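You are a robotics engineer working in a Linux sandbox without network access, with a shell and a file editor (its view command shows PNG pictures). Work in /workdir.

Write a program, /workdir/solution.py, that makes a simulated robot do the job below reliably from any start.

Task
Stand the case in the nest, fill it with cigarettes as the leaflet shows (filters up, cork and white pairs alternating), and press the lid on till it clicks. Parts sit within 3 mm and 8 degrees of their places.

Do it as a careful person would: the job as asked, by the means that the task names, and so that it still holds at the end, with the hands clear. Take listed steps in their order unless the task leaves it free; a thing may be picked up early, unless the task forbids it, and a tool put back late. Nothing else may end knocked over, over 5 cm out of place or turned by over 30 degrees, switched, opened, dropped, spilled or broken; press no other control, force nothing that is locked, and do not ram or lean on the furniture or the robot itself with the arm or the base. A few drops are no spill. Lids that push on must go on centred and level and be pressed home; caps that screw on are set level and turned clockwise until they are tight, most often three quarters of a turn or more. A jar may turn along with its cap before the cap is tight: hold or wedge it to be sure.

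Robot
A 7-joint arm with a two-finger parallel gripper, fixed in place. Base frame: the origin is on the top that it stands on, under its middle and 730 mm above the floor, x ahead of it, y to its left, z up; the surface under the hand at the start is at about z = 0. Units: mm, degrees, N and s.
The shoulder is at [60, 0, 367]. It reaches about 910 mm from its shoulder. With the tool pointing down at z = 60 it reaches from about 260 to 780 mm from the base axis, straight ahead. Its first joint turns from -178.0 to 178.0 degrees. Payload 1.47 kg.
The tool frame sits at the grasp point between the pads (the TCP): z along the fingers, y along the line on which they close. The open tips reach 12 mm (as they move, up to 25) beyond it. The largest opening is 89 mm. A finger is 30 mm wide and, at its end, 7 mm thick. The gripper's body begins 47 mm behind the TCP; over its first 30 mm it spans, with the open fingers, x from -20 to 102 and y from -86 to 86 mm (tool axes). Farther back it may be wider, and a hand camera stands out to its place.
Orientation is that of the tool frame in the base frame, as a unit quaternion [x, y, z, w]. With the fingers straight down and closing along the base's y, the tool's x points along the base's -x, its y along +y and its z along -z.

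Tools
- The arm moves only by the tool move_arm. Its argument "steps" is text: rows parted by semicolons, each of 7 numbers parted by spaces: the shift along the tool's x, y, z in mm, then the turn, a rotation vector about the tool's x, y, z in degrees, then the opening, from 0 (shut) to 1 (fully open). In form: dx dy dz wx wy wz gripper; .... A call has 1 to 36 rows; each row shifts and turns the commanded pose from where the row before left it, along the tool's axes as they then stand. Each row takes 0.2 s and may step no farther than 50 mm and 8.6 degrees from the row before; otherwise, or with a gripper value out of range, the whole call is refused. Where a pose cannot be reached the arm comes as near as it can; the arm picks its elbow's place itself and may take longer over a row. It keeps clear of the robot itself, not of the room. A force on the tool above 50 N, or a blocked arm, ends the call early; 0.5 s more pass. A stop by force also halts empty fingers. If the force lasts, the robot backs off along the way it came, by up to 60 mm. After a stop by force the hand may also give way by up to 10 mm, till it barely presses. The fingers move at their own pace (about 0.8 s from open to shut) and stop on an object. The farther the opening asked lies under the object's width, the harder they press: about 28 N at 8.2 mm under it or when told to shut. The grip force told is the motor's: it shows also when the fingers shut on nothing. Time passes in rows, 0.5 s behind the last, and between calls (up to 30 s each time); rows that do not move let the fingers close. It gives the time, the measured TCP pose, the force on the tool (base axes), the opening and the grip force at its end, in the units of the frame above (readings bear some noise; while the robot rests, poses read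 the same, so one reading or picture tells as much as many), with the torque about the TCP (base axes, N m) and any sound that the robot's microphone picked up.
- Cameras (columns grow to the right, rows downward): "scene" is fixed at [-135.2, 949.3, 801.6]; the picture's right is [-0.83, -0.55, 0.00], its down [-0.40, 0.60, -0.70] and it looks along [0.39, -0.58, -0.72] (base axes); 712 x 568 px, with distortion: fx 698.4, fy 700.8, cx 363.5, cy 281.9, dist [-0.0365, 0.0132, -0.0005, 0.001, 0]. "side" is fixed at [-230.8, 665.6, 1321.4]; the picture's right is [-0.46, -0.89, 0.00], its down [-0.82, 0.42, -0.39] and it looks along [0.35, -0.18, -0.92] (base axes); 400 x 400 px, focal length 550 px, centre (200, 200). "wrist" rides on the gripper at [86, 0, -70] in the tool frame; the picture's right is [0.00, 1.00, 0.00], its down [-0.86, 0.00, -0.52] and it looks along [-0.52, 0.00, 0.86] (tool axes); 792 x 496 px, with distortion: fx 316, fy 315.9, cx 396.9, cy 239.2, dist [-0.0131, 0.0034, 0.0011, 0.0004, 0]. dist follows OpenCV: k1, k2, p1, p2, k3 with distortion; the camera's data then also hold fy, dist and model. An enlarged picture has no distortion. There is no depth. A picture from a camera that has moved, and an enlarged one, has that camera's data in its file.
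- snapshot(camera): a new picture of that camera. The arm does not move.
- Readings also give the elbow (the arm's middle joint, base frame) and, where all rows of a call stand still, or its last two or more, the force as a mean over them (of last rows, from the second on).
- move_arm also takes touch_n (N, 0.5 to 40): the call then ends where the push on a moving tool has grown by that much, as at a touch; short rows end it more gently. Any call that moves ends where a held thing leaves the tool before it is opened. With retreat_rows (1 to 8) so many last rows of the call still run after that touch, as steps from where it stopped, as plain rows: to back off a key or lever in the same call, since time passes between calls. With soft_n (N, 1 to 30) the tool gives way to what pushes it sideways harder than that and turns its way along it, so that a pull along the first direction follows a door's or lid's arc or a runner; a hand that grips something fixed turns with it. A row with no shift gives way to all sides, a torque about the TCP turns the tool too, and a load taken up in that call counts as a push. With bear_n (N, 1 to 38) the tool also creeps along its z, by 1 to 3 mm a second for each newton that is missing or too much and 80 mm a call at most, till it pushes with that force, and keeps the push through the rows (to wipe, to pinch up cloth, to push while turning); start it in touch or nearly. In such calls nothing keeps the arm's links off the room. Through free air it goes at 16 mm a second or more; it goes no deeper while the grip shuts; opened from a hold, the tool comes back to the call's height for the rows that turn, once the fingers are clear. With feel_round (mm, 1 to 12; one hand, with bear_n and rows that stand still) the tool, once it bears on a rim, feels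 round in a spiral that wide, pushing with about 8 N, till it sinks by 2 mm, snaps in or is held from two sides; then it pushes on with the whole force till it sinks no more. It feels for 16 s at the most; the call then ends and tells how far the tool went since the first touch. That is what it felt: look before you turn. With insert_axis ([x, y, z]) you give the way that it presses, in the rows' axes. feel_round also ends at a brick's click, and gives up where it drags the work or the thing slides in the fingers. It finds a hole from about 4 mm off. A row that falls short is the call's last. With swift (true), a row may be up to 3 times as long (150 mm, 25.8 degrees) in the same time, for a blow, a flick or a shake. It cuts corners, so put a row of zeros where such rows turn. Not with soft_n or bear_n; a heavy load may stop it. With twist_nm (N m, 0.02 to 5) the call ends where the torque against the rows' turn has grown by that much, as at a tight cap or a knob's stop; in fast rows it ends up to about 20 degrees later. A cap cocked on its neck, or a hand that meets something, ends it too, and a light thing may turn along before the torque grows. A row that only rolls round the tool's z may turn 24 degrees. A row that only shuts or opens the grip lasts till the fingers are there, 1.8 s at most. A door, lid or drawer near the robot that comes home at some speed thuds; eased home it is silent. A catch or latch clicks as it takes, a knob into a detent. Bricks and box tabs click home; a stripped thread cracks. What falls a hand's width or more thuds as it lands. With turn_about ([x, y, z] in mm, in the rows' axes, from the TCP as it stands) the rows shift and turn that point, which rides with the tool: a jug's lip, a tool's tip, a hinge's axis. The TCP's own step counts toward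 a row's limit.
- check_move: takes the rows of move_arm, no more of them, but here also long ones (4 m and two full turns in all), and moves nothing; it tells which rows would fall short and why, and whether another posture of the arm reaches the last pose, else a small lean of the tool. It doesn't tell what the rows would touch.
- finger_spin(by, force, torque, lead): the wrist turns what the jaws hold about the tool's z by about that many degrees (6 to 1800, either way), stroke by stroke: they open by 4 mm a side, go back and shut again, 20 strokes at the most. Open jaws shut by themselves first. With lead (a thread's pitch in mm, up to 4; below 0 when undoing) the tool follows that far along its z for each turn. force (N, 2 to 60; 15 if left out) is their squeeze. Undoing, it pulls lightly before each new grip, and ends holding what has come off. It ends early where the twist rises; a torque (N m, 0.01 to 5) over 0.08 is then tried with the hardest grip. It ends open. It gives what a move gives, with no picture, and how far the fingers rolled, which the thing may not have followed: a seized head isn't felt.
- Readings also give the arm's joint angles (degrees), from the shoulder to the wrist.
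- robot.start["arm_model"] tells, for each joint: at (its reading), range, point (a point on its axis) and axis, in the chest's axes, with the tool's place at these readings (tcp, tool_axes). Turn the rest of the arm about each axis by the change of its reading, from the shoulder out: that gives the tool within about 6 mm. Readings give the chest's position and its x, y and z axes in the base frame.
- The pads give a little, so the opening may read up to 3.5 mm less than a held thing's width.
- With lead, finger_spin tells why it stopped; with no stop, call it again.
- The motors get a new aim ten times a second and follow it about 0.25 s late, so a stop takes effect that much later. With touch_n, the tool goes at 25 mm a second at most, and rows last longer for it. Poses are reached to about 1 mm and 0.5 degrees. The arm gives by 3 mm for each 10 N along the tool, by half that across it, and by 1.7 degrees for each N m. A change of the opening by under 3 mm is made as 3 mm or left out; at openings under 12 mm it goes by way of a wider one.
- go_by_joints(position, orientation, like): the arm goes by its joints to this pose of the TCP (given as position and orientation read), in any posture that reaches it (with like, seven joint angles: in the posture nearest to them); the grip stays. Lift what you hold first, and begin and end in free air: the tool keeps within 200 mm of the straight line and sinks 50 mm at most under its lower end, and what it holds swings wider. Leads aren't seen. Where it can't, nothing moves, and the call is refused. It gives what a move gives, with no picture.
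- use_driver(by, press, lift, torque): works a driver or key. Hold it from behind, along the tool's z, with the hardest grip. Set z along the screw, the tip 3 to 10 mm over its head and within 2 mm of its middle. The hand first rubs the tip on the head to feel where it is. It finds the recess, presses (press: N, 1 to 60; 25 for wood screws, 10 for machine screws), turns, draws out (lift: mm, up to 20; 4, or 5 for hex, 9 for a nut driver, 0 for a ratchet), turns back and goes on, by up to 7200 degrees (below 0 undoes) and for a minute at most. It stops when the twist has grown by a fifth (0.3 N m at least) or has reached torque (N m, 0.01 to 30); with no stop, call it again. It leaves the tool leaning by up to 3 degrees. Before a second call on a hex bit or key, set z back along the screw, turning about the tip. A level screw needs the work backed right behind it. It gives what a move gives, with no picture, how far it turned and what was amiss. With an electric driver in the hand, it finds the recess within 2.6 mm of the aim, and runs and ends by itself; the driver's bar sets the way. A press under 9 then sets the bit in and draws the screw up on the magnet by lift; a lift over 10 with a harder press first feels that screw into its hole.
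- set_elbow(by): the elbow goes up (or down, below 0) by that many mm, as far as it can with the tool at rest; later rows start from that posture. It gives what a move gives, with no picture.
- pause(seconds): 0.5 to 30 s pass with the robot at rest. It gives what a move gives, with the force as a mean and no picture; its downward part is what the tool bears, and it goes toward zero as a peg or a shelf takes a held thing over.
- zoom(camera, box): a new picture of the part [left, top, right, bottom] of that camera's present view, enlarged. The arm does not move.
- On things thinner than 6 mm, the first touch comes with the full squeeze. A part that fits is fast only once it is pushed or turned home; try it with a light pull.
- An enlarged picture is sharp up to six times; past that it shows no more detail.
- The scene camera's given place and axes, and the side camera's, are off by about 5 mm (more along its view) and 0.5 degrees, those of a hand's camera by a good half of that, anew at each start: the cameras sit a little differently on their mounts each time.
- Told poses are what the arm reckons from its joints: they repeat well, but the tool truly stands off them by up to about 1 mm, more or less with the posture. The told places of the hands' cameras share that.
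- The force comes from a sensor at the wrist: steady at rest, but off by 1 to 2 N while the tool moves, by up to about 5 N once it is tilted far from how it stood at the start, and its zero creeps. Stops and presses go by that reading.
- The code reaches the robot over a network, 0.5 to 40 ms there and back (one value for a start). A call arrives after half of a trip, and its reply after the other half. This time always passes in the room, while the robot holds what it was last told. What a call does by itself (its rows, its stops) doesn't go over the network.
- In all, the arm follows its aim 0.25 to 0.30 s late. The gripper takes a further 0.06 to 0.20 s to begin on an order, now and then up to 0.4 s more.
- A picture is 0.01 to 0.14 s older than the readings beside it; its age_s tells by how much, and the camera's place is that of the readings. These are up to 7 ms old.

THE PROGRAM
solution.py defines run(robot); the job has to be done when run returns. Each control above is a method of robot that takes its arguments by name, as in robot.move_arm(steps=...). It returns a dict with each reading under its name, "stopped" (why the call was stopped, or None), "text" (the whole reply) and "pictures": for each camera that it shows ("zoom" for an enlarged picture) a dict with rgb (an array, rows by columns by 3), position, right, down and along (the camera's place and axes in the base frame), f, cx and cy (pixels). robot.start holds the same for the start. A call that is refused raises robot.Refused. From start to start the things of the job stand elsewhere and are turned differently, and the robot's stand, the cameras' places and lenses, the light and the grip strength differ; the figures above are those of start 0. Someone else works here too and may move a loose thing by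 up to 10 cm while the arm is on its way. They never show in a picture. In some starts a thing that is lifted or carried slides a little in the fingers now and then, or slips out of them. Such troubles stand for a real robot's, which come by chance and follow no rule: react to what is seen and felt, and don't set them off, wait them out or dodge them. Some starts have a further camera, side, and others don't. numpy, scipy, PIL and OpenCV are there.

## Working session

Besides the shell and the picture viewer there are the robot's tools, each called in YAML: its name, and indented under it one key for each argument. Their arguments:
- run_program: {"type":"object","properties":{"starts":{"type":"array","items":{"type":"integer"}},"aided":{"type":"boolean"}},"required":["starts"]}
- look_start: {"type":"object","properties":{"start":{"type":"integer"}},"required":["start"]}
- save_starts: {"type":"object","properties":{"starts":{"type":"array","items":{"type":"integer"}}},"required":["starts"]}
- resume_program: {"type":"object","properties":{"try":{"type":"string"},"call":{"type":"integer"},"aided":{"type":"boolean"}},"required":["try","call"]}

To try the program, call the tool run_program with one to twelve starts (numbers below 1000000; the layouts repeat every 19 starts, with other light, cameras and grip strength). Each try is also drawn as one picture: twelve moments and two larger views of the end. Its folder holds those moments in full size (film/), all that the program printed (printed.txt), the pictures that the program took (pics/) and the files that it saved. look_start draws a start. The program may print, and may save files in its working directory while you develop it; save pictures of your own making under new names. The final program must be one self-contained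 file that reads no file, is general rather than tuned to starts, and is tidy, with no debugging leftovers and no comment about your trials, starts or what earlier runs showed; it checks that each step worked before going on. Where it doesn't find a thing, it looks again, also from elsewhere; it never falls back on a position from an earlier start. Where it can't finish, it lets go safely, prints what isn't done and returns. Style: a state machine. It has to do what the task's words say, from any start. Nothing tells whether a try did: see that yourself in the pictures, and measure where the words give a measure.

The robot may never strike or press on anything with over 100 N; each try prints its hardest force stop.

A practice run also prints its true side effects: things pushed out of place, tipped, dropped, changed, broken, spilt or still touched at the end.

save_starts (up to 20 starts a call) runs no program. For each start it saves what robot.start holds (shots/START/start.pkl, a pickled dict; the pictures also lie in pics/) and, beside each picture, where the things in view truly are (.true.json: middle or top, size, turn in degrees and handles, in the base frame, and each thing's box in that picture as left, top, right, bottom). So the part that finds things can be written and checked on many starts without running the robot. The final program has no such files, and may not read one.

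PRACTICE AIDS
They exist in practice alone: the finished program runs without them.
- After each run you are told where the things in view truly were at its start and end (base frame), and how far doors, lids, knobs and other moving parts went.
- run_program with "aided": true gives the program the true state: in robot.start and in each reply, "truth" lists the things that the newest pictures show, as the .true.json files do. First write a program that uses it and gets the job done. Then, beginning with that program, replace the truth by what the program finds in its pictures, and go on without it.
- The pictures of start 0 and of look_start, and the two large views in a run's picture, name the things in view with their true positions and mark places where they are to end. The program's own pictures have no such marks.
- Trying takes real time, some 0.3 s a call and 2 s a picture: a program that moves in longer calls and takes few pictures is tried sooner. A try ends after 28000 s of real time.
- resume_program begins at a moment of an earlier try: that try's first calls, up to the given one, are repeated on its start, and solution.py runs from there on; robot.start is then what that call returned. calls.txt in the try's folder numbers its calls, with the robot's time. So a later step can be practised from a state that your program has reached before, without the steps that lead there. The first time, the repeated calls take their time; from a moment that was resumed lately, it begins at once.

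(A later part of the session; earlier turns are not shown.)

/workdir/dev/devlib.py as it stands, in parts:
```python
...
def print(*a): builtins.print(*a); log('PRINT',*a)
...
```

run_program:
  starts: [83001,83515,84029,84543,85057,85571,86085,86599,87113,87627]
  aided: false

```text
start 83001: the program ran to its end; ended at 462 s after 315 calls; force stops 0; side effects: none; picture: runs/048_start83001/film.png
truly, at the start (base frame, mm): packing nest middle [517.0, 99.0, 18.0], turned 31.0 degrees; cigarette case middle [241.0, -16.0, 43.0], turned 106.0 degrees; cork-tipped cigarette middle [675.0, 357.0, 61.0], turned 45.0 degrees; cork-tipped cigarette middle [636.0, 318.0, 61.0], turned 45.0 degrees; cork-tipped cigarette middle [597.0, 279.0, 61.0], turned 45.0 degrees; cork-tipped cigarette middle [732.0, 301.0, 61.0], turned 45.0 degrees; cork-tipped cigarette middle [693.0, 262.0, 61.0], turned 45.0 degrees; cork-tipped cigarette middle [654.0, 223.0, 61.0], turned 45.0 degrees; white-tipped cigarette middle [422.0, -28.0, 61.0], turned 47.0 degrees; white-tipped cigarette middle [388.0, -65.0, 61.0], turned 47.0 degrees; white-tipped cigarette middle [354.0, -101.0, 61.0], turned 47.0 degrees; white-tipped cigarette middle [321.0, -138.0, 61.0], turned 47.0 degrees; case lid middle [365.0, 46.0, 29.0], turned 50.0 degrees; white tip stand middle [342.0, -56.0, 23.0], turned -133.0 degrees; case leaflet middle [710.0, -40.0, 133.0], turned -138.0 degrees; cork tip stand middle [665.0, 290.0, 23.0], turned -135.0 degrees
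truly, at the end (base frame, mm): packing nest middle [517.0, 99.0, 18.0], turned 31.0 degrees; cigarette case middle [518.0, 99.0, 50.0], turned 31.0 degrees; cork-tipped cigarette middle [494.0, 91.0, 68.0], turned 32.0 degrees; cork-tipped cigarette middle [514.0, 103.0, 68.0], turned 30.0 degrees; cork-tipped cigarette middle [536.0, 116.0, 68.0], turned 32.0 degrees; cork-tipped cigarette middle [499.0, 81.0, 68.0], turned 32.0 degrees; cork-tipped cigarette middle [521.0, 93.0, 68.0], turned 45.0 degrees; cork-tipped cigarette middle [542.0, 106.0, 68.0], turned 46.0 degrees; white-tipped cigarette middle [510.0, 87.0, 68.0], turned 46.0 degrees; white-tipped cigarette middle [504.0, 97.0, 68.0], turned 60.0 degrees; white-tipped cigarette middle [531.0, 100.0, 68.0], turned 62.0 degrees; white-tipped cigarette middle [525.0, 110.0, 68.0], turned 76.0 degrees; case lid middle [518.0, 99.0, 98.0], turned 31.0 degrees; case leaflet middle [710.0, -40.0, 133.0], turned -138.0 degrees; white tip stand middle [342.0, -56.0, 23.0], turned -133.0 degrees; cork tip stand middle [665.0, 290.0, 23.0], turned -135.0 degrees
Done: the case is filled and shut.

start 83515: the program ran to its end; ended at 458 s after 307 calls; force stops 0; side effects: none; picture: runs/048_start83515/film.png
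truly, at the start (base frame, mm): packing nest middle [521.0, 146.0, 18.0], turned 45.0 degrees; cigarette case middle [432.0, -18.0, 36.0], turned 47.0 degrees; cork-tipped cigarette middle [658.0, 394.0, 61.0], turned 38.0 degrees; cork-tipped cigarette middle [614.0, 360.0, 61.0], turned 38.0 degrees; cork-tipped cigarette middle [571.0, 326.0, 61.0], turned 38.0 degrees; cork-tipped cigarette middle [707.0, 331.0, 61.0], turned 38.0 degrees; cork-tipped cigarette middle [664.0, 297.0, 61.0], turned 38.0 degrees; cork-tipped cigarette middle [620.0, 263.0, 61.0], turned 38.0 degrees; white-tipped cigarette middle [406.0, 45.0, 61.0], turned 41.0 degrees; white-tipped cigarette middle [369.0, 12.0, 61.0], turned 41.0 degrees; white-tipped cigarette middle [331.0, -21.0, 61.0], turned 41.0 degrees; white-tipped cigarette middle [294.0, -54.0, 61.0], turned 41.0 degrees; case lid middle [314.0, 141.0, 26.0], turned 130.0 degrees; white tip stand middle [324.0, 25.0, 23.0], turned -139.0 degrees; case leaflet middle [671.0, -9.0, 133.0], turned -135.0 degrees; cork tip stand middle [639.0, 329.0, 23.0], turned -142.0 degrees
truly, at the end (base frame, mm): packing nest middle [521.0, 146.0, 18.0], turned 45.0 degrees; cigarette case middle [520.0, 146.0, 50.0], turned 45.0 degrees; white-tipped cigarette middle [533.0, 150.0, 68.0], turned 45.0 degrees; white-tipped cigarette middle [525.0, 159.0, 68.0], turned 60.0 degrees; white-tipped cigarette middle [507.0, 142.0, 68.0], turned 75.0 degrees; case lid middle [520.0, 146.0, 98.0], turned 45.0 degrees; case leaflet middle [671.0, -9.0, 133.0], turned -135.0 degrees; cork tip stand middle [639.0, 329.0, 23.0], turned -142.0 degrees; white tip stand middle [324.0, 25.0, 23.0], turned -139.0 degrees
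Done: the case is filled and shut.

start 84029: the program ran to its end; ended at 472 s after 312 calls; force stops 0; side effects: none; picture: runs/048_start84029/film.png
truly, at the start (base frame, mm): packing nest middle [508.0, 178.0, 18.0], turned -48.0 degrees; cigarette case middle [326.0, 78.0, 47.0], turned -148.0 degrees; cork-tipped cigarette middle [665.0, 420.0, 61.0], turned 47.0 degrees; cork-tipped cigarette middle [628.0, 379.0, 61.0], turned 47.0 degrees; cork-tipped cigarette middle [591.0, 339.0, 61.0], turned 47.0 degrees; cork-tipped cigarette middle [724.0, 365.0, 61.0], turned 47.0 degrees; cork-tipped cigarette middle [687.0, 325.0, 61.0], turned 47.0 degrees; cork-tipped cigarette middle [650.0, 285.0, 61.0], turned 47.0 degrees; white-tipped cigarette middle [404.0, 46.0, 61.0], turned 48.0 degrees; white-tipped cigarette middle [371.0, 9.0, 61.0], turned 48.0 degrees; white-tipped cigarette middle [337.0, -28.0, 61.0], turned 48.0 degrees; white-tipped cigarette middle [304.0, -65.0, 61.0], turned 48.0 degrees; case lid middle [398.0, -70.0, 24.0], turned 13.0 degrees; white tip stand middle [324.0, 17.0, 23.0], turned -132.0 degrees; case leaflet middle [731.0, 37.0, 133.0], turned -136.0 degrees
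truly, at the end (base frame, mm): packing nest middle [508.0, 178.0, 18.0], turned -48.0 degrees; cigarette case middle [508.0, 178.0, 50.0], turned 131.0 degrees; cork-tipped cigarette middle [519.0, 155.0, 68.0], turned 27.0 degrees; cork-tipped cigarette middle [503.0, 174.0, 68.0], turned 41.0 degrees; cork-tipped cigarette middle [487.0, 192.0, 68.0], turned 42.0 degrees; cork-tipped cigarette middle [529.0, 163.0, 68.0], turned 42.0 degrees; cork-tipped cigarette middle [513.0, 181.0, 68.0], turned 41.0 degrees; cork-tipped cigarette middle [496.0, 200.0, 68.0], turned 42.0 degrees; white-tipped cigarette middle [521.0, 172.0, 68.0], turned 71.0 degrees; white-tipped cigarette middle [512.0, 164.0, 68.0], turned 71.0 degrees; white-tipped cigarette middle [504.0, 190.0, 68.0], turned 85.0 degrees; white-tipped cigarette middle [495.0, 183.0, 68.0], turned 86.0 degrees; case lid middle [508.0, 178.0, 98.0], turned -49.0 degrees; case leaflet middle [731.0, 37.0, 133.0], turned -136.0 degrees; white tip stand middle [324.0, 17.0, 23.0], turned -132.0 degrees; cork tip stand middle [657.0, 352.0, 23.0], turned -133.0 degrees
Done: the case is filled and shut.

start 84543: the program ran to its end; ended at 459 s after 300 calls; force stops 0; side effects: none; picture: runs/048_start84543/film.png
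truly, at the start (base frame, mm): packing nest middle [468.0, -265.0, 18.0], turned 59.0 degrees; cigarette case middle [168.0, -358.0, 18.0], turned -35.0 degrees; cork-tipped cigarette middle [780.0, -175.0, 61.0], turned 0.0 degrees; cork-tipped cigarette middle [725.0, -175.0, 61.0], turned 0.0 degrees; cork-tipped cigarette middle [670.0, -175.0, 61.0], turned 0.0 degrees; cork-tipped cigarette middle [780.0, -255.0, 61.0], turned 0.0 degrees; cork-tipped cigarette middle [725.0, -255.0, 61.0], turned 0.0 degrees; cork-tipped cigarette middle [670.0, -255.0, 61.0], turned 0.0 degrees; white-tipped cigarette middle [320.0, -255.0, 61.0], turned -2.0 degrees; white-tipped cigarette middle [270.0, -253.0, 61.0], turned -2.0 degrees; white-tipped cigarette middle [220.0, -252.0, 61.0], turned -2.0 degrees; white-tipped cigarette middle [170.0, -250.0, 61.0], turned -2.0 degrees; case lid middle [310.0, -316.0, 24.0], turned 165.0 degrees; white tip stand middle [246.0, -213.0, 23.0], turned 178.0 degrees; filter flannel middle [-3.0, -325.0, 20.0], its own corners [[-8.0, -313.0, 1.0], [-90.0, -248.0, 10.0], [-91.0, -278.0, 41.0], [59.0, -448.0, 1.0]], 26% lying open; case leaflet middle [512.0, -499.0, 133.0], turned 177.0 degrees
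truly, at the end (base frame, mm): packing nest middle [468.0, -265.0, 18.0], turned 59.0 degrees; cigarette case middle [468.0, -265.0, 50.0], turned -121.0 degrees; cork-tipped cigarette middle [450.0, -283.0, 68.0], turned -16.0 degrees; cork-tipped cigarette middle [463.0, -261.0, 68.0], turned -16.0 degrees; cork-tipped cigarette middle [476.0, -240.0, 68.0], turned -17.0 degrees; cork-tipped cigarette middle [461.0, -290.0, 68.0], turned -16.0 degrees; cork-tipped cigarette middle [474.0, -268.0, 68.0], turned -16.0 degrees; cork-tipped cigarette middle [486.0, -246.0, 68.0], turned -2.0 degrees; white-tipped cigarette middle [467.0, -279.0, 68.0], turned 14.0 degrees; white-tipped cigarette middle [456.0, -272.0, 68.0], turned 13.0 degrees; white-tipped cigarette middle [480.0, -257.0, 68.0], turned 28.0 degrees; white-tipped cigarette middle [470.0, -251.0, 68.0], turned 29.0 degrees; case lid middle [468.0, -265.0, 98.0], turned -121.0 degrees; case leaflet middle [512.0, -499.0, 133.0], turned 177.0 degrees; white tip stand middle [246.0, -213.0, 23.0], turned 178.0 degrees; cork tip stand middle [725.0, -215.0, 23.0], turned 180.0 degrees
Done: the case is filled and shut.

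start 85057: the program ran to its end; ended at 567 s after 366 calls; force stops 0; side effects: none; picture: runs/048_start85057/film.png
truly, at the start (base frame, mm): packing nest middle [227.0, 472.0, 18.0], turned 25.0 degrees; cigarette case middle [378.0, 184.0, 43.0], turned -12.0 degrees; cork-tipped cigarette middle [225.0, 730.0, 61.0], turned 90.0 degrees; cork-tipped cigarette middle [225.0, 675.0, 61.0], turned 90.0 degrees; cork-tipped cigarette middle [225.0, 620.0, 61.0], turned 90.0 degrees; cork-tipped cigarette middle [305.0, 730.0, 61.0], turned 90.0 degrees; cork-tipped cigarette middle [305.0, 675.0, 61.0], turned 90.0 degrees; cork-tipped cigarette middle [305.0, 620.0, 61.0], turned 90.0 degrees; white-tipped cigarette middle [301.0, 263.0, 61.0], turned 98.0 degrees; white-tipped cigarette middle [308.0, 214.0, 61.0], turned 98.0 degrees; white-tipped cigarette middle [316.0, 164.0, 61.0], turned 98.0 degrees; white-tipped cigarette middle [323.0, 115.0, 61.0], turned 98.0 degrees; case lid middle [378.0, 281.0, 23.0], turned -156.0 degrees; cork tip stand middle [265.0, 675.0, 23.0], turned -90.0 degrees
truly, at the end (base frame, mm): packing nest middle [227.0, 472.0, 18.0], turned 25.0 degrees; cigarette case middle [228.0, 472.0, 50.0], turned 25.0 degrees; cork-tipped cigarette middle [208.0, 456.0, 68.0], turned 84.0 degrees; cork-tipped cigarette middle [230.0, 466.0, 68.0], turned 88.0 degrees; cork-tipped cigarette middle [254.0, 477.0, 68.0], turned 85.0 degrees; cork-tipped cigarette middle [204.0, 467.0, 68.0], turned 129.0 degrees; cork-tipped cigarette middle [226.0, 479.0, 68.0], turned 86.0 degrees; cork-tipped cigarette middle [248.0, 488.0, 68.0], turned 86.0 degrees; white-tipped cigarette middle [214.0, 472.0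, 68.0], turned 115.0 degrees; white-tipped cigarette middle [219.0, 461.0, 68.0], turned 56.0 degrees; white-tipped cigarette middle [237.0, 483.0, 68.0], turned 130.0 degrees; white-tipped cigarette middle [242.0, 471.0, 68.0], turned 144.0 degrees; case lid middle [228.0, 472.0, 98.0], turned 25.0 degrees; cork tip stand middle [267.0, 674.0, 23.0], turned -90.0 degrees; case leaflet middle [533.0, 523.0, 133.0], turned -91.0 degrees; white tip stand middle [272.0, 183.0, 23.0], turned -82.0 degrees
deliver: the thing slipped out of the fingers
deliver: the thing slipped out of the fingers
Done: the case is filled and shut.

start 85571: the program ran to its end; ended at 510 s after 333 calls; force stops 0; side effects: none; picture: runs/048_start85571/film.png
truly, at the start (base frame, mm): packing nest middle [315.0, 407.0, 18.0], turned 54.0 degrees; cigarette case middle [372.0, 188.0, 43.0], turned 161.0 degrees; cork-tipped cigarette middle [225.0, 730.0, 61.0], turned 90.0 degrees; cork-tipped cigarette middle [225.0, 675.0, 61.0], turned 90.0 degrees; cork-tipped cigarette middle [225.0, 620.0, 61.0], turned 90.0 degrees; cork-tipped cigarette middle [305.0, 730.0, 61.0], turned 90.0 degrees; cork-tipped cigarette middle [305.0, 675.0, 61.0], turned 90.0 degrees; cork-tipped cigarette middle [305.0, 620.0, 61.0], turned 90.0 degrees; white-tipped cigarette middle [305.0, 275.0, 61.0], turned 90.0 degrees; white-tipped cigarette middle [305.0, 225.0, 61.0], turned 90.0 degrees; white-tipped cigarette middle [305.0, 175.0, 61.0], turned 90.0 degrees; white-tipped cigarette middle [305.0, 125.0, 61.0], turned 90.0 degrees; case lid middle [240.0, 252.0, 29.0], turned 149.0 degrees
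truly, at the end (base frame, mm): packing nest middle [315.0, 407.0, 18.0], turned 54.0 degrees; cigarette case middle [316.0, 408.0, 50.0], turned -127.0 degrees; cork-tipped cigarette middle [305.0, 383.0, 68.0], turned 68.0 degrees; cork-tipped cigarette middle [321.0, 404.0, 68.0], turned 67.0 degrees; cork-tipped cigarette middle [336.0, 425.0, 68.0], turned 68.0 degrees; cork-tipped cigarette middle [295.0, 391.0, 68.0], turned 68.0 degrees; cork-tipped cigarette middle [310.0, 410.0, 68.0], turned 68.0 degrees; cork-tipped cigarette middle [326.0, 431.0, 68.0], turned 68.0 degrees; white-tipped cigarette middle [303.0, 401.0, 68.0], turned 112.0 degrees; white-tipped cigarette middle [313.0, 393.0, 68.0], turned 112.0 degrees; white-tipped cigarette middle [318.0, 421.0, 68.0], turned 156.0 degrees; white-tipped cigarette middle [329.0, 414.0, 68.0], turned 129.0 degrees; case lid middle [316.0, 408.0, 99.0], turned 52.0 degrees; case leaflet middle [559.0, 463.0, 133.0], turned -92.0 degrees; white tip stand middle [265.0, 200.0, 23.0], turned -90.0 degrees; cork tip stand middle [265.0, 675.0, 23.0], turned -90.0 degrees
Done: the case is filled and shut.

start 86085: the program ran to its end; ended at 534 s after 345 calls; force stops 0; side effects: none; picture: runs/048_start86085/film.png
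truly, at the start (base frame, mm): packing nest middle [256.0, 391.0, 18.0], turned -74.0 degrees; cigarette case middle [167.0, 690.0, 36.0], turned 79.0 degrees; cork-tipped cigarette middle [333.0, 127.0, 61.0], turned -88.0 degrees; cork-tipped cigarette middle [331.0, 182.0, 61.0], turned -88.0 degrees; cork-tipped cigarette middle [329.0, 237.0, 61.0], turned -88.0 degrees; cork-tipped cigarette middle [253.0, 125.0, 61.0], turned -88.0 degrees; cork-tipped cigarette middle [251.0, 180.0, 61.0], turned -88.0 degrees; cork-tipped cigarette middle [249.0, 235.0, 61.0], turned -88.0 degrees; white-tipped cigarette middle [245.0, 575.0, 61.0], turned -90.0 degrees; white-tipped cigarette middle [245.0, 625.0, 61.0], turned -90.0 degrees; white-tipped cigarette middle [245.0, 675.0, 61.0], turned -90.0 degrees; white-tipped cigarette middle [245.0, 725.0, 61.0], turned -90.0 degrees; case lid middle [306.0, 719.0, 29.0], turned 155.0 degrees; case leaflet middle [-11.0, 444.0, 133.0], turned 88.0 degrees
truly, at the end (base frame, mm): packing nest middle [256.0, 391.0, 18.0], turned -74.0 degrees; cigarette case middle [256.0, 392.0, 50.0], turned -74.0 degrees; cork-tipped cigarette middle [249.0, 389.0, 68.0], turned -58.0 degrees; cork-tipped cigarette middle [243.0, 413.0, 68.0], turned -59.0 degrees; cork-tipped cigarette middle [255.0, 417.0, 68.0], turned -74.0 degrees; cork-tipped cigarette middle [256.0, 365.0, 68.0], turned -58.0 degrees; cork-tipped cigarette middle [268.0, 369.0, 68.0], turned -74.0 degrees; cork-tipped cigarette middle [262.0, 393.0, 68.0], turned -73.0 degrees; white-tipped cigarette middle [253.0, 377.0, 68.0], turned -88.0 degrees; white-tipped cigarette middle [265.0, 380.0, 68.0], turned -104.0 degrees; white-tipped cigarette middle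 [246.0, 401.0, 68.0], turned -104.0 degrees; white-tipped cigarette middle [258.0, 406.0, 68.0], turned -103.0 degrees; case lid middle [256.0, 391.0, 99.0], turned 106.0 degrees; case leaflet middle [-11.0, 444.0, 133.0], turned 88.0 degrees; cork tip stand middle [291.0, 181.0, 23.0], turned 92.0 degrees; white tip stand middle [285.0, 650.0, 23.0], turned 90.0 degrees
deliver: the thing slipped out of the fingers
Done: the case is filled and shut.

start 86599: the program ran to its end; ended at 489 s after 323 calls; force stops 0; side effects: none; picture: runs/048_start86599/film.png
truly, at the start (base frame, mm): packing nest middle [516.0, 153.0, 18.0], turned -6.0 degrees; cigarette case middle [335.0, -203.0, 42.0], turned 109.0 degrees; cork-tipped cigarette middle [675.0, 357.0, 61.0], turned 45.0 degrees; cork-tipped cigarette middle [636.0, 318.0, 61.0], turned 45.0 degrees; cork-tipped cigarette middle [597.0, 279.0, 61.0], turned 45.0 degrees; cork-tipped cigarette middle [732.0, 301.0, 61.0], turned 45.0 degrees; cork-tipped cigarette middle [693.0, 262.0, 61.0], turned 45.0 degrees; cork-tipped cigarette middle [654.0, 223.0, 61.0], turned 45.0 degrees; white-tipped cigarette middle [410.0, -21.0, 61.0], turned 45.0 degrees; white-tipped cigarette middle [375.0, -56.0, 61.0], turned 45.0 degrees; white-tipped cigarette middle [339.0, -92.0, 61.0], turned 45.0 degrees; white-tipped cigarette middle [304.0, -127.0, 61.0], turned 45.0 degrees; case lid middle [478.0, -60.0, 24.0], turned -13.0 degrees
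truly, at the end (base frame, mm): packing nest middle [516.0, 153.0, 18.0], turned -6.0 degrees; cigarette case middle [516.0, 152.0, 50.0], turned 174.0 degrees; cork-tipped cigarette middle [539.0, 144.0, 68.0], turned 39.0 degrees; cork-tipped cigarette middle [515.0, 145.0, 68.0], turned 39.0 degrees; cork-tipped cigarette middle [489.0, 149.0, 68.0], turned 38.0 degrees; cork-tipped cigarette middle [541.0, 155.0, 68.0], turned 39.0 degrees; cork-tipped cigarette middle [516.0, 158.0, 68.0], turned 53.0 degrees; cork-tipped cigarette middle [491.0, 161.0, 68.0], turned 68.0 degrees; white-tipped cigarette middle [527.0, 144.0, 68.0], turned 67.0 degrees; white-tipped cigarette middle [504.0, 160.0, 68.0], turned 83.0 degrees; white-tipped cigarette middle [503.0, 147.0, 68.0], turned 101.0 degrees; case lid middle [516.0, 152.0, 98.0], turned 174.0 degrees; case leaflet middle [744.0, -32.0, 133.0], turned -133.0 degrees; cork tip stand middle [664.0, 290.0, 23.0], turned -135.0 degrees; white tip stand middle [329.0, -46.0, 23.0], turned -135.0 degrees
Done: the case is filled and shut.

start 87113: the program ran to its end; ended at 538 s after 327 calls; force stops 0; side effects: none; picture: runs/048_start87113/film.png
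truly, at the start (base frame, mm): packing nest middle [254.0, 407.0, 18.0], turned 85.0 degrees; cigarette case middle [363.0, 738.0, 41.0], turned 8.0 degrees; cork-tipped cigarette middle [325.0, 120.0, 61.0], turned -90.0 degrees; cork-tipped cigarette middle [325.0, 175.0, 61.0], turned -90.0 degrees; cork-tipped cigarette middle [325.0, 230.0, 61.0], turned -90.0 degrees; cork-tipped cigarette middle [245.0, 120.0, 61.0], turned -90.0 degrees; cork-tipped cigarette middle [245.0, 175.0, 61.0], turned -90.0 degrees; cork-tipped cigarette middle [245.0, 230.0, 61.0], turned -90.0 degrees; white-tipped cigarette middle [187.0, 599.0, 61.0], turned -96.0 degrees; white-tipped cigarette middle [193.0, 649.0, 61.0], turned -96.0 degrees; white-tipped cigarette middle [198.0, 698.0, 61.0], turned -96.0 degrees; white-tipped cigarette middle [203.0, 748.0, 61.0], turned -96.0 degrees; case lid middle [343.0, 657.0, 24.0], turned -31.0 degrees; case leaflet middle [15.0, 473.0, 133.0], turned 88.0 degrees; cork tip stand middle [285.0, 175.0, 23.0], turned 90.0 degrees; white tip stand middle [235.0, 669.0, 23.0], turned 84.0 degrees
truly, at the end (base frame, mm): packing nest middle [254.0, 407.0, 18.0], turned 85.0 degrees; cigarette case middle [255.0, 408.0, 50.0], turned -95.0 degrees; cork-tipped cigarette middle [248.0, 408.0, 68.0], turned -50.0 degrees; cork-tipped cigarette middle [246.0, 384.0, 68.0], turned -47.0 degrees; cork-tipped cigarette middle [259.0, 382.0, 68.0], turned -79.0 degrees; cork-tipped cigarette middle [250.0, 433.0, 68.0], turned 72.0 degrees; cork-tipped cigarette middle [263.0, 432.0, 68.0], turned -65.0 degrees; cork-tipped cigarette middle [261.0, 408.0, 68.0], turned -64.0 degrees; white-tipped cigarette middle [249.0, 421.0, 68.0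], turned -114.0 degrees; white-tipped cigarette middle [261.0, 419.0, 68.0], turned -123.0 degrees; white-tipped cigarette middle [247.0, 395.0, 68.0], turned -126.0 degrees; white-tipped cigarette middle [259.0, 395.0, 68.0], turned -109.0 degrees; case lid middle [255.0, 408.0, 98.0], turned -95.0 degrees; case leaflet middle [15.0, 473.0, 133.0], turned 88.0 degrees; cork tip stand middle [285.0, 175.0, 23.0], turned 90.0 degrees; white tip stand middle [235.0, 669.0, 23.0], turned 84.0 degrees
deliver: the thing slipped out of the fingers
Done: the case is filled and shut.

start 87627: the program ran to its end; ended at 493 s after 319 calls; force stops 0; side effects: none; picture: runs/048_start87627/film.png
truly, at the start (base frame, mm): packing nest middle [336.0, 385.0, 18.0], turned 115.0 degrees; cigarette case middle [169.0, 716.0, 42.0], turned 161.0 degrees; cork-tipped cigarette middle [325.0, 120.0, 61.0], turned -90.0 degrees; cork-tipped cigarette middle [325.0, 175.0, 61.0], turned -90.0 degrees; cork-tipped cigarette middle [325.0, 230.0, 61.0], turned -90.0 degrees; cork-tipped cigarette middle [245.0, 120.0, 61.0], turned -90.0 degrees; cork-tipped cigarette middle [245.0, 175.0, 61.0], turned -90.0 degrees; cork-tipped cigarette middle [245.0, 230.0, 61.0], turned -90.0 degrees; white-tipped cigarette middle [244.0, 602.0, 61.0], turned -90.0 degrees; white-tipped cigarette middle [244.0, 652.0, 61.0], turned -90.0 degrees; white-tipped cigarette middle [245.0, 702.0, 61.0], turned -90.0 degrees; white-tipped cigarette middle [245.0, 752.0, 61.0], turned -90.0 degrees; case lid middle [385.0, 699.0, 25.0], turned -136.0 degrees; case leaflet middle [20.0, 521.0, 133.0], turned 90.0 degrees; cork tip stand middle [285.0, 175.0, 23.0],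 turned 90.0 degrees; white tip stand middle [285.0, 677.0, 23.0], turned 90.0 degrees
truly, at the end (base frame, mm): packing nest middle [336.0, 385.0, 18.0], turned 115.0 degrees; cigarette case middle [336.0, 385.0, 50.0], turned 115.0 degrees; cork-tipped cigarette middle [330.0, 382.0, 68.0], turned -65.0 degrees; cork-tipped cigarette middle [341.0, 360.0, 68.0], turned -64.0 degrees; cork-tipped cigarette middle [352.0, 365.0, 68.0], turned -80.0 degrees; cork-tipped cigarette middle [319.0, 405.0, 68.0], turned -65.0 degrees; cork-tipped cigarette middle [330.0, 410.0, 68.0], turned -81.0 degrees; cork-tipped cigarette middle [341.0, 388.0, 68.0], turned -83.0 degrees; white-tipped cigarette middle [325.0, 394.0, 68.0], turned -110.0 degrees; white-tipped cigarette middle [336.0, 399.0, 68.0], turned -110.0 degrees; white-tipped cigarette middle [336.0, 372.0, 68.0], turned -110.0 degrees; white-tipped cigarette middle [346.0, 376.0, 68.0], turned -110.0 degrees; case lid middle [336.0, 385.0, 98.0], turned -65.0 degrees; cork tip stand middle [285.0, 175.0, 23.0], turned 90.0 degrees; case leaflet middle [20.0, 521.0, 133.0], turned 90.0 degrees; white tip stand middle [284.0, 677.0, 23.0], turned 90.0 degrees
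Done: the case is filled and shut.
```

```bash
cd /workdir/runs && ls 048_start83515 | head; ls 048_start83515/pics | grep png | tail -22 | tr '\n' ' '; echo; tail -42 048_start83515/calls.txt | cut -c1-110; for s in 85057 86085 87113; do echo == $s; grep -n -i "thud\|left the tool\|leaves\|slip" 048_start$s/calls.txt | cut -c1-200; done
```

```text
calls.txt
film
film.png
pics
printed.txt
solution.py
271_zoom.png 272_zoom.png 278_zoom.png 280_zoom.png 288_zoom.png 289_zoom.png 292_zoom.png 293_zoom.png 298_zoom.png 300_zoom.png 302_zoom.png 304_zoom.png 307_zoom.png 311_zoom.png 319_zoom.png 320_zoom.png 323_zoom.png 324_zoom.png 331_zoom.png 333_zoom.png 342_zoom.png 344_zoom.png 
266 390.2 s move_arm
267 390.3 s zoom
268 392.6 s move_arm
269 392.6 s zoom
270 397.1 s move_arm
271 397.1 s zoom
272 401.3 s move_arm
273 403.1 s go_by_joints
274 406.3 s move_arm
275 406.3 s zoom
276 409.3 s move_arm
277 410.1 s move_arm
278 411.8 s move_arm
279 413.1 s move_arm
280 417.9 s move_arm
281 418.7 s move_arm
282 418.7 s zoom
283 418.7 s zoom
284 420.1 s move_arm
285 421.8 s move_arm
286 421.8 s zoom
287 421.8 s zoom
288 423.3 s move_arm
289 427.5 s move_arm
290 428.5 s pause
291 429.4 s move_arm
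292 430.6 s move_arm
293 432.8 s move_arm
294 432.8 s zoom
295 436.1 s move_arm
296 436.1 s zoom
297 439.3 s move_arm
298 440.9 s move_arm
299 443.1 s move_arm
300 445.3 s move_arm
301 447.2 s move_arm
302 449.6 s move_arm
303 450.9 s move_arm
304 450.9 s zoom
305 454.3 s move_arm
306 454.3 s zoom
307 457.6 s move_arm
== 85057
== 86085
== 87113
```

View /workdir/runs/048_start83515/film.png

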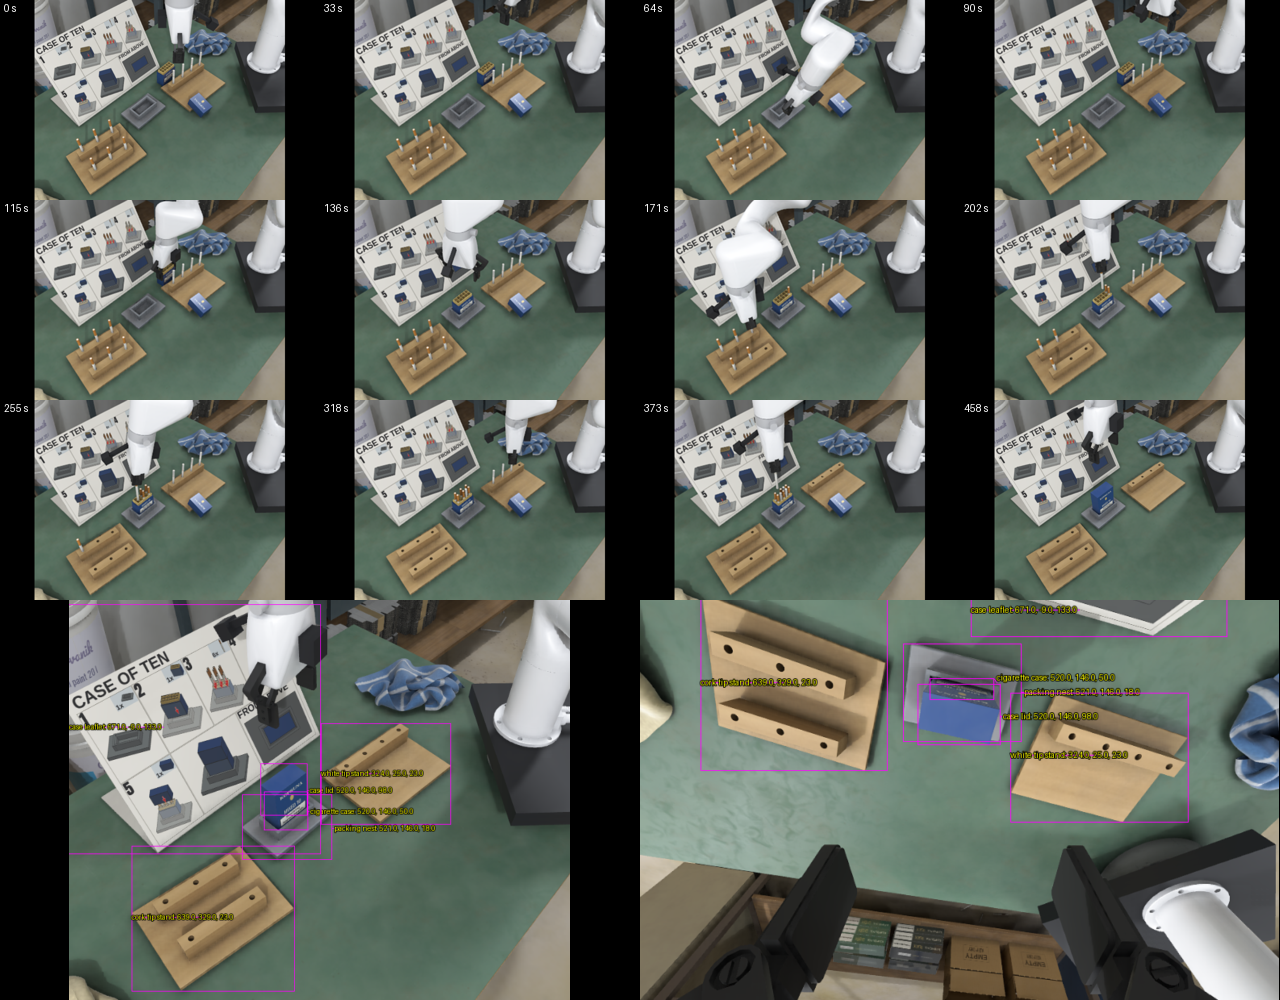

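```bash
cd /workdir/runs && cat > /tmp/insp.py <<'E'
import glob,cv2,numpy as np,sys,os,re
run=sys.argv[1]; tiles=[]
for d in sorted(glob.glob(f'{run}_start*')):
    calls=[l.split() for l in open(d+'/calls.txt') if l[0].isdigit()]
    names=[c[-1] for c in calls]
    zooms=[i for i,n in enumerate(names) if n=='zoom']
    pics=sorted(glob.glob(d+'/pics/*_zoom.png'),key=lambda p:int(os.path.basename(p).split('_')[0]))
    # last triple "move zoom move zoom move zoom move zoom move zoom": incell, inspect x2, lid x2
    k=None
    for j in range(len(zooms)-1,3,-1):
        if zooms[j]-zooms[j-1]==1:  # a compare pair
            run_=0
            m=j-2
            while m>0 and zooms[m]-zooms[m-1]>1: run_+=1; m-=1
            if run_>=5: k=m+2; break
    ims=[cv2.resize(cv2.imread(pics[k+o]),(316,198),interpolation=cv2.INTER_AREA) for o in (0,1)]
    t=np.hstack(ims); cv2.putText(t,d[-5:],(4,18),0,0.6,(0,255,255),2); tiles.append(t)
    print(d,len(zooms),len(pics),k)
while len(tiles)%2: tiles.append(tiles[0]*0)
cv2.imwrite('/tmp/m.jpg',np.vstack([np.hstack(tiles[i:i+2]) for i in range(0,len(tiles),2)]),[1,92])
E
python /tmp/insp.py 048
```

```text
048_start83001 96 96 83
048_start83515 90 90 77
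048_start84029 96 96 83
048_start84543 90 90 77
048_start85057 104 104 91
048_start85571 98 98 81
048_start86085 101 101 84
048_start86599 94 94 81
048_start87113 97 97 84
048_start87627 94 94 77
```

View /tmp/m.jpg

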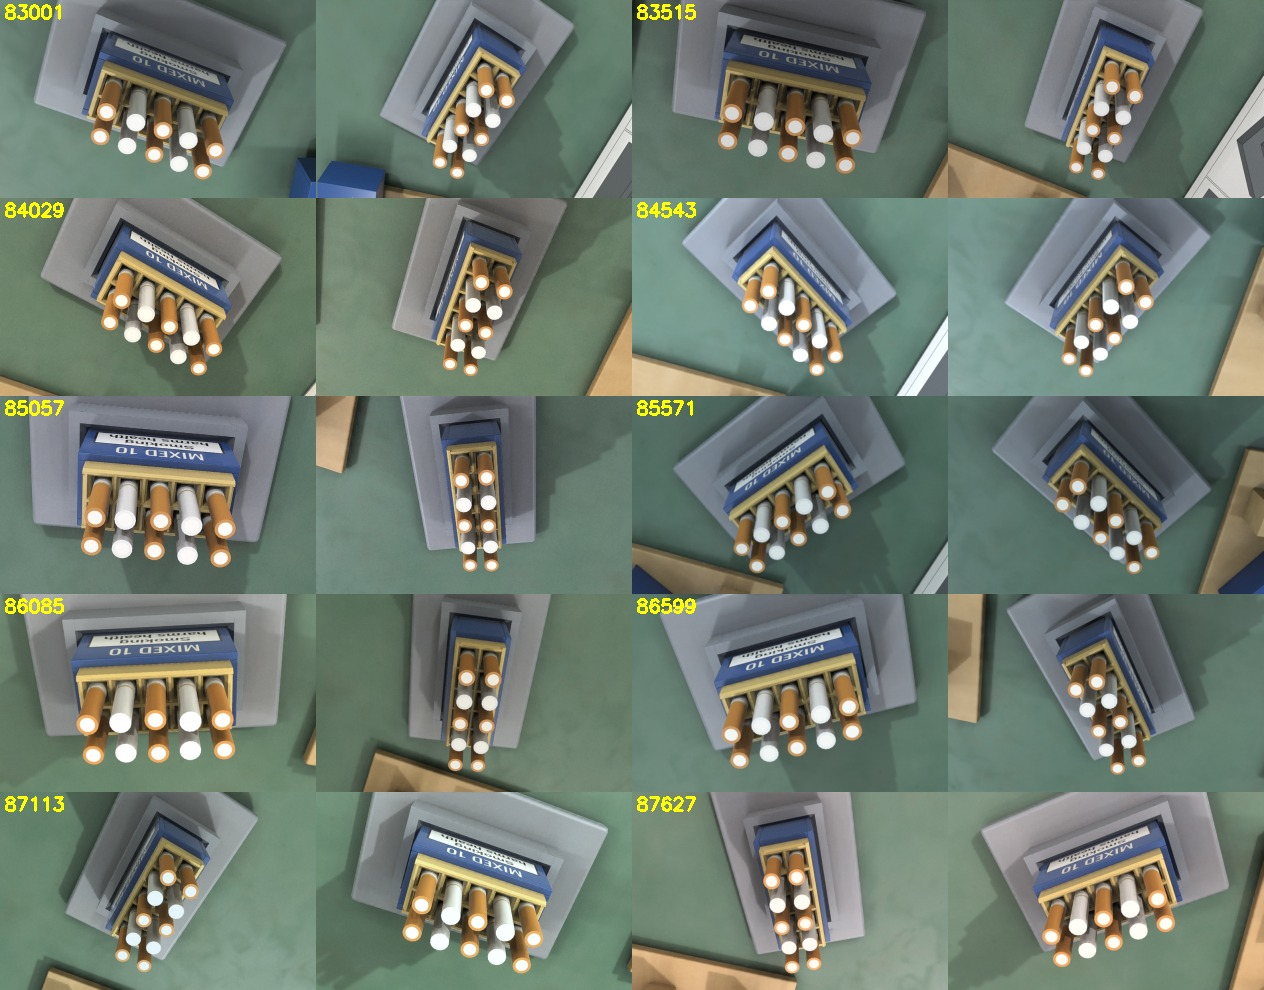

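```bash
cd /workdir/runs && cat > /tmp/slip.py <<'E'
import glob,cv2,numpy as np,sys,os
tiles=[]
for d in sys.argv[1:]:
    calls=[l.split() for l in open(d+'/calls.txt') if l[0].isdigit()]
    names=[c[-1] for c in calls]
    zooms=[i for i,n in enumerate(names) if n=='zoom']
    pics=sorted(glob.glob(d+'/pics/*_zoom.png'),key=lambda p:int(os.path.basename(p).split('_')[0]))
    for i,n in enumerate(names):
        if n=='pause':
            after=[j for j,z in enumerate(zooms) if z>i]
            # a slip is followed by single zooms (search), a touch by a pair or by the look into the cell
            j=after[0]; print(d[-5:],'pause',i,calls[i][1],' '.join(x[0] for x in names[i+1:i+12]))
            if names[i+1:i+4]!=['move_arm','move_arm','zoom'] and i<len(names)-25:
                t=np.hstack([cv2.resize(cv2.imread(pics[k]),(237,148),interpolation=cv2.INTER_AREA) for k in (j-1,j,j+1)])
                cv2.putText(t,f'{d[-5:]} {i}',(4,18),0,0.6,(0,255,255),2); tiles.append(t)
while len(tiles)%2: tiles.append(tiles[0]*0)
cv2.imwrite('/tmp/m.jpg',np.vstack([np.hstack(tiles[i:i+2]) for i in range(0,len(tiles),2)]),[1,92])
E
python /tmp/slip.py 048_start85057 048_start86085 048_start87113
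```

```text
85057 pause 65 128.5 m m m z m z m z m m m
85057 pause 88 159.9 m m z m z m m m m m m
85057 pause 175 269.5 m m z m z m g m s m s
85057 pause 203 320.1 m m m z m z m z m m m
85057 pause 276 428.7 m m z m z m z m z m z
85057 pause 348 538.4 m m m z m z m m m m m
86085 pause 52 122.5 m m z m z m s m s s m
86085 pause 83 173.3 m m m z m z m z m m m
86085 pause 106 208.1 m m z m z m m m m m m
86085 pause 303 468.8 m m m z m z m g m z m
87113 pause 65 131.6 m m m z m z m z m m m
87113 pause 79 157.9 m m z m z m z m z m z
87113 pause 143 264.4 m m z m z m m m m m m
87113 pause 309 510.0 m m m z m z m m m m m
```

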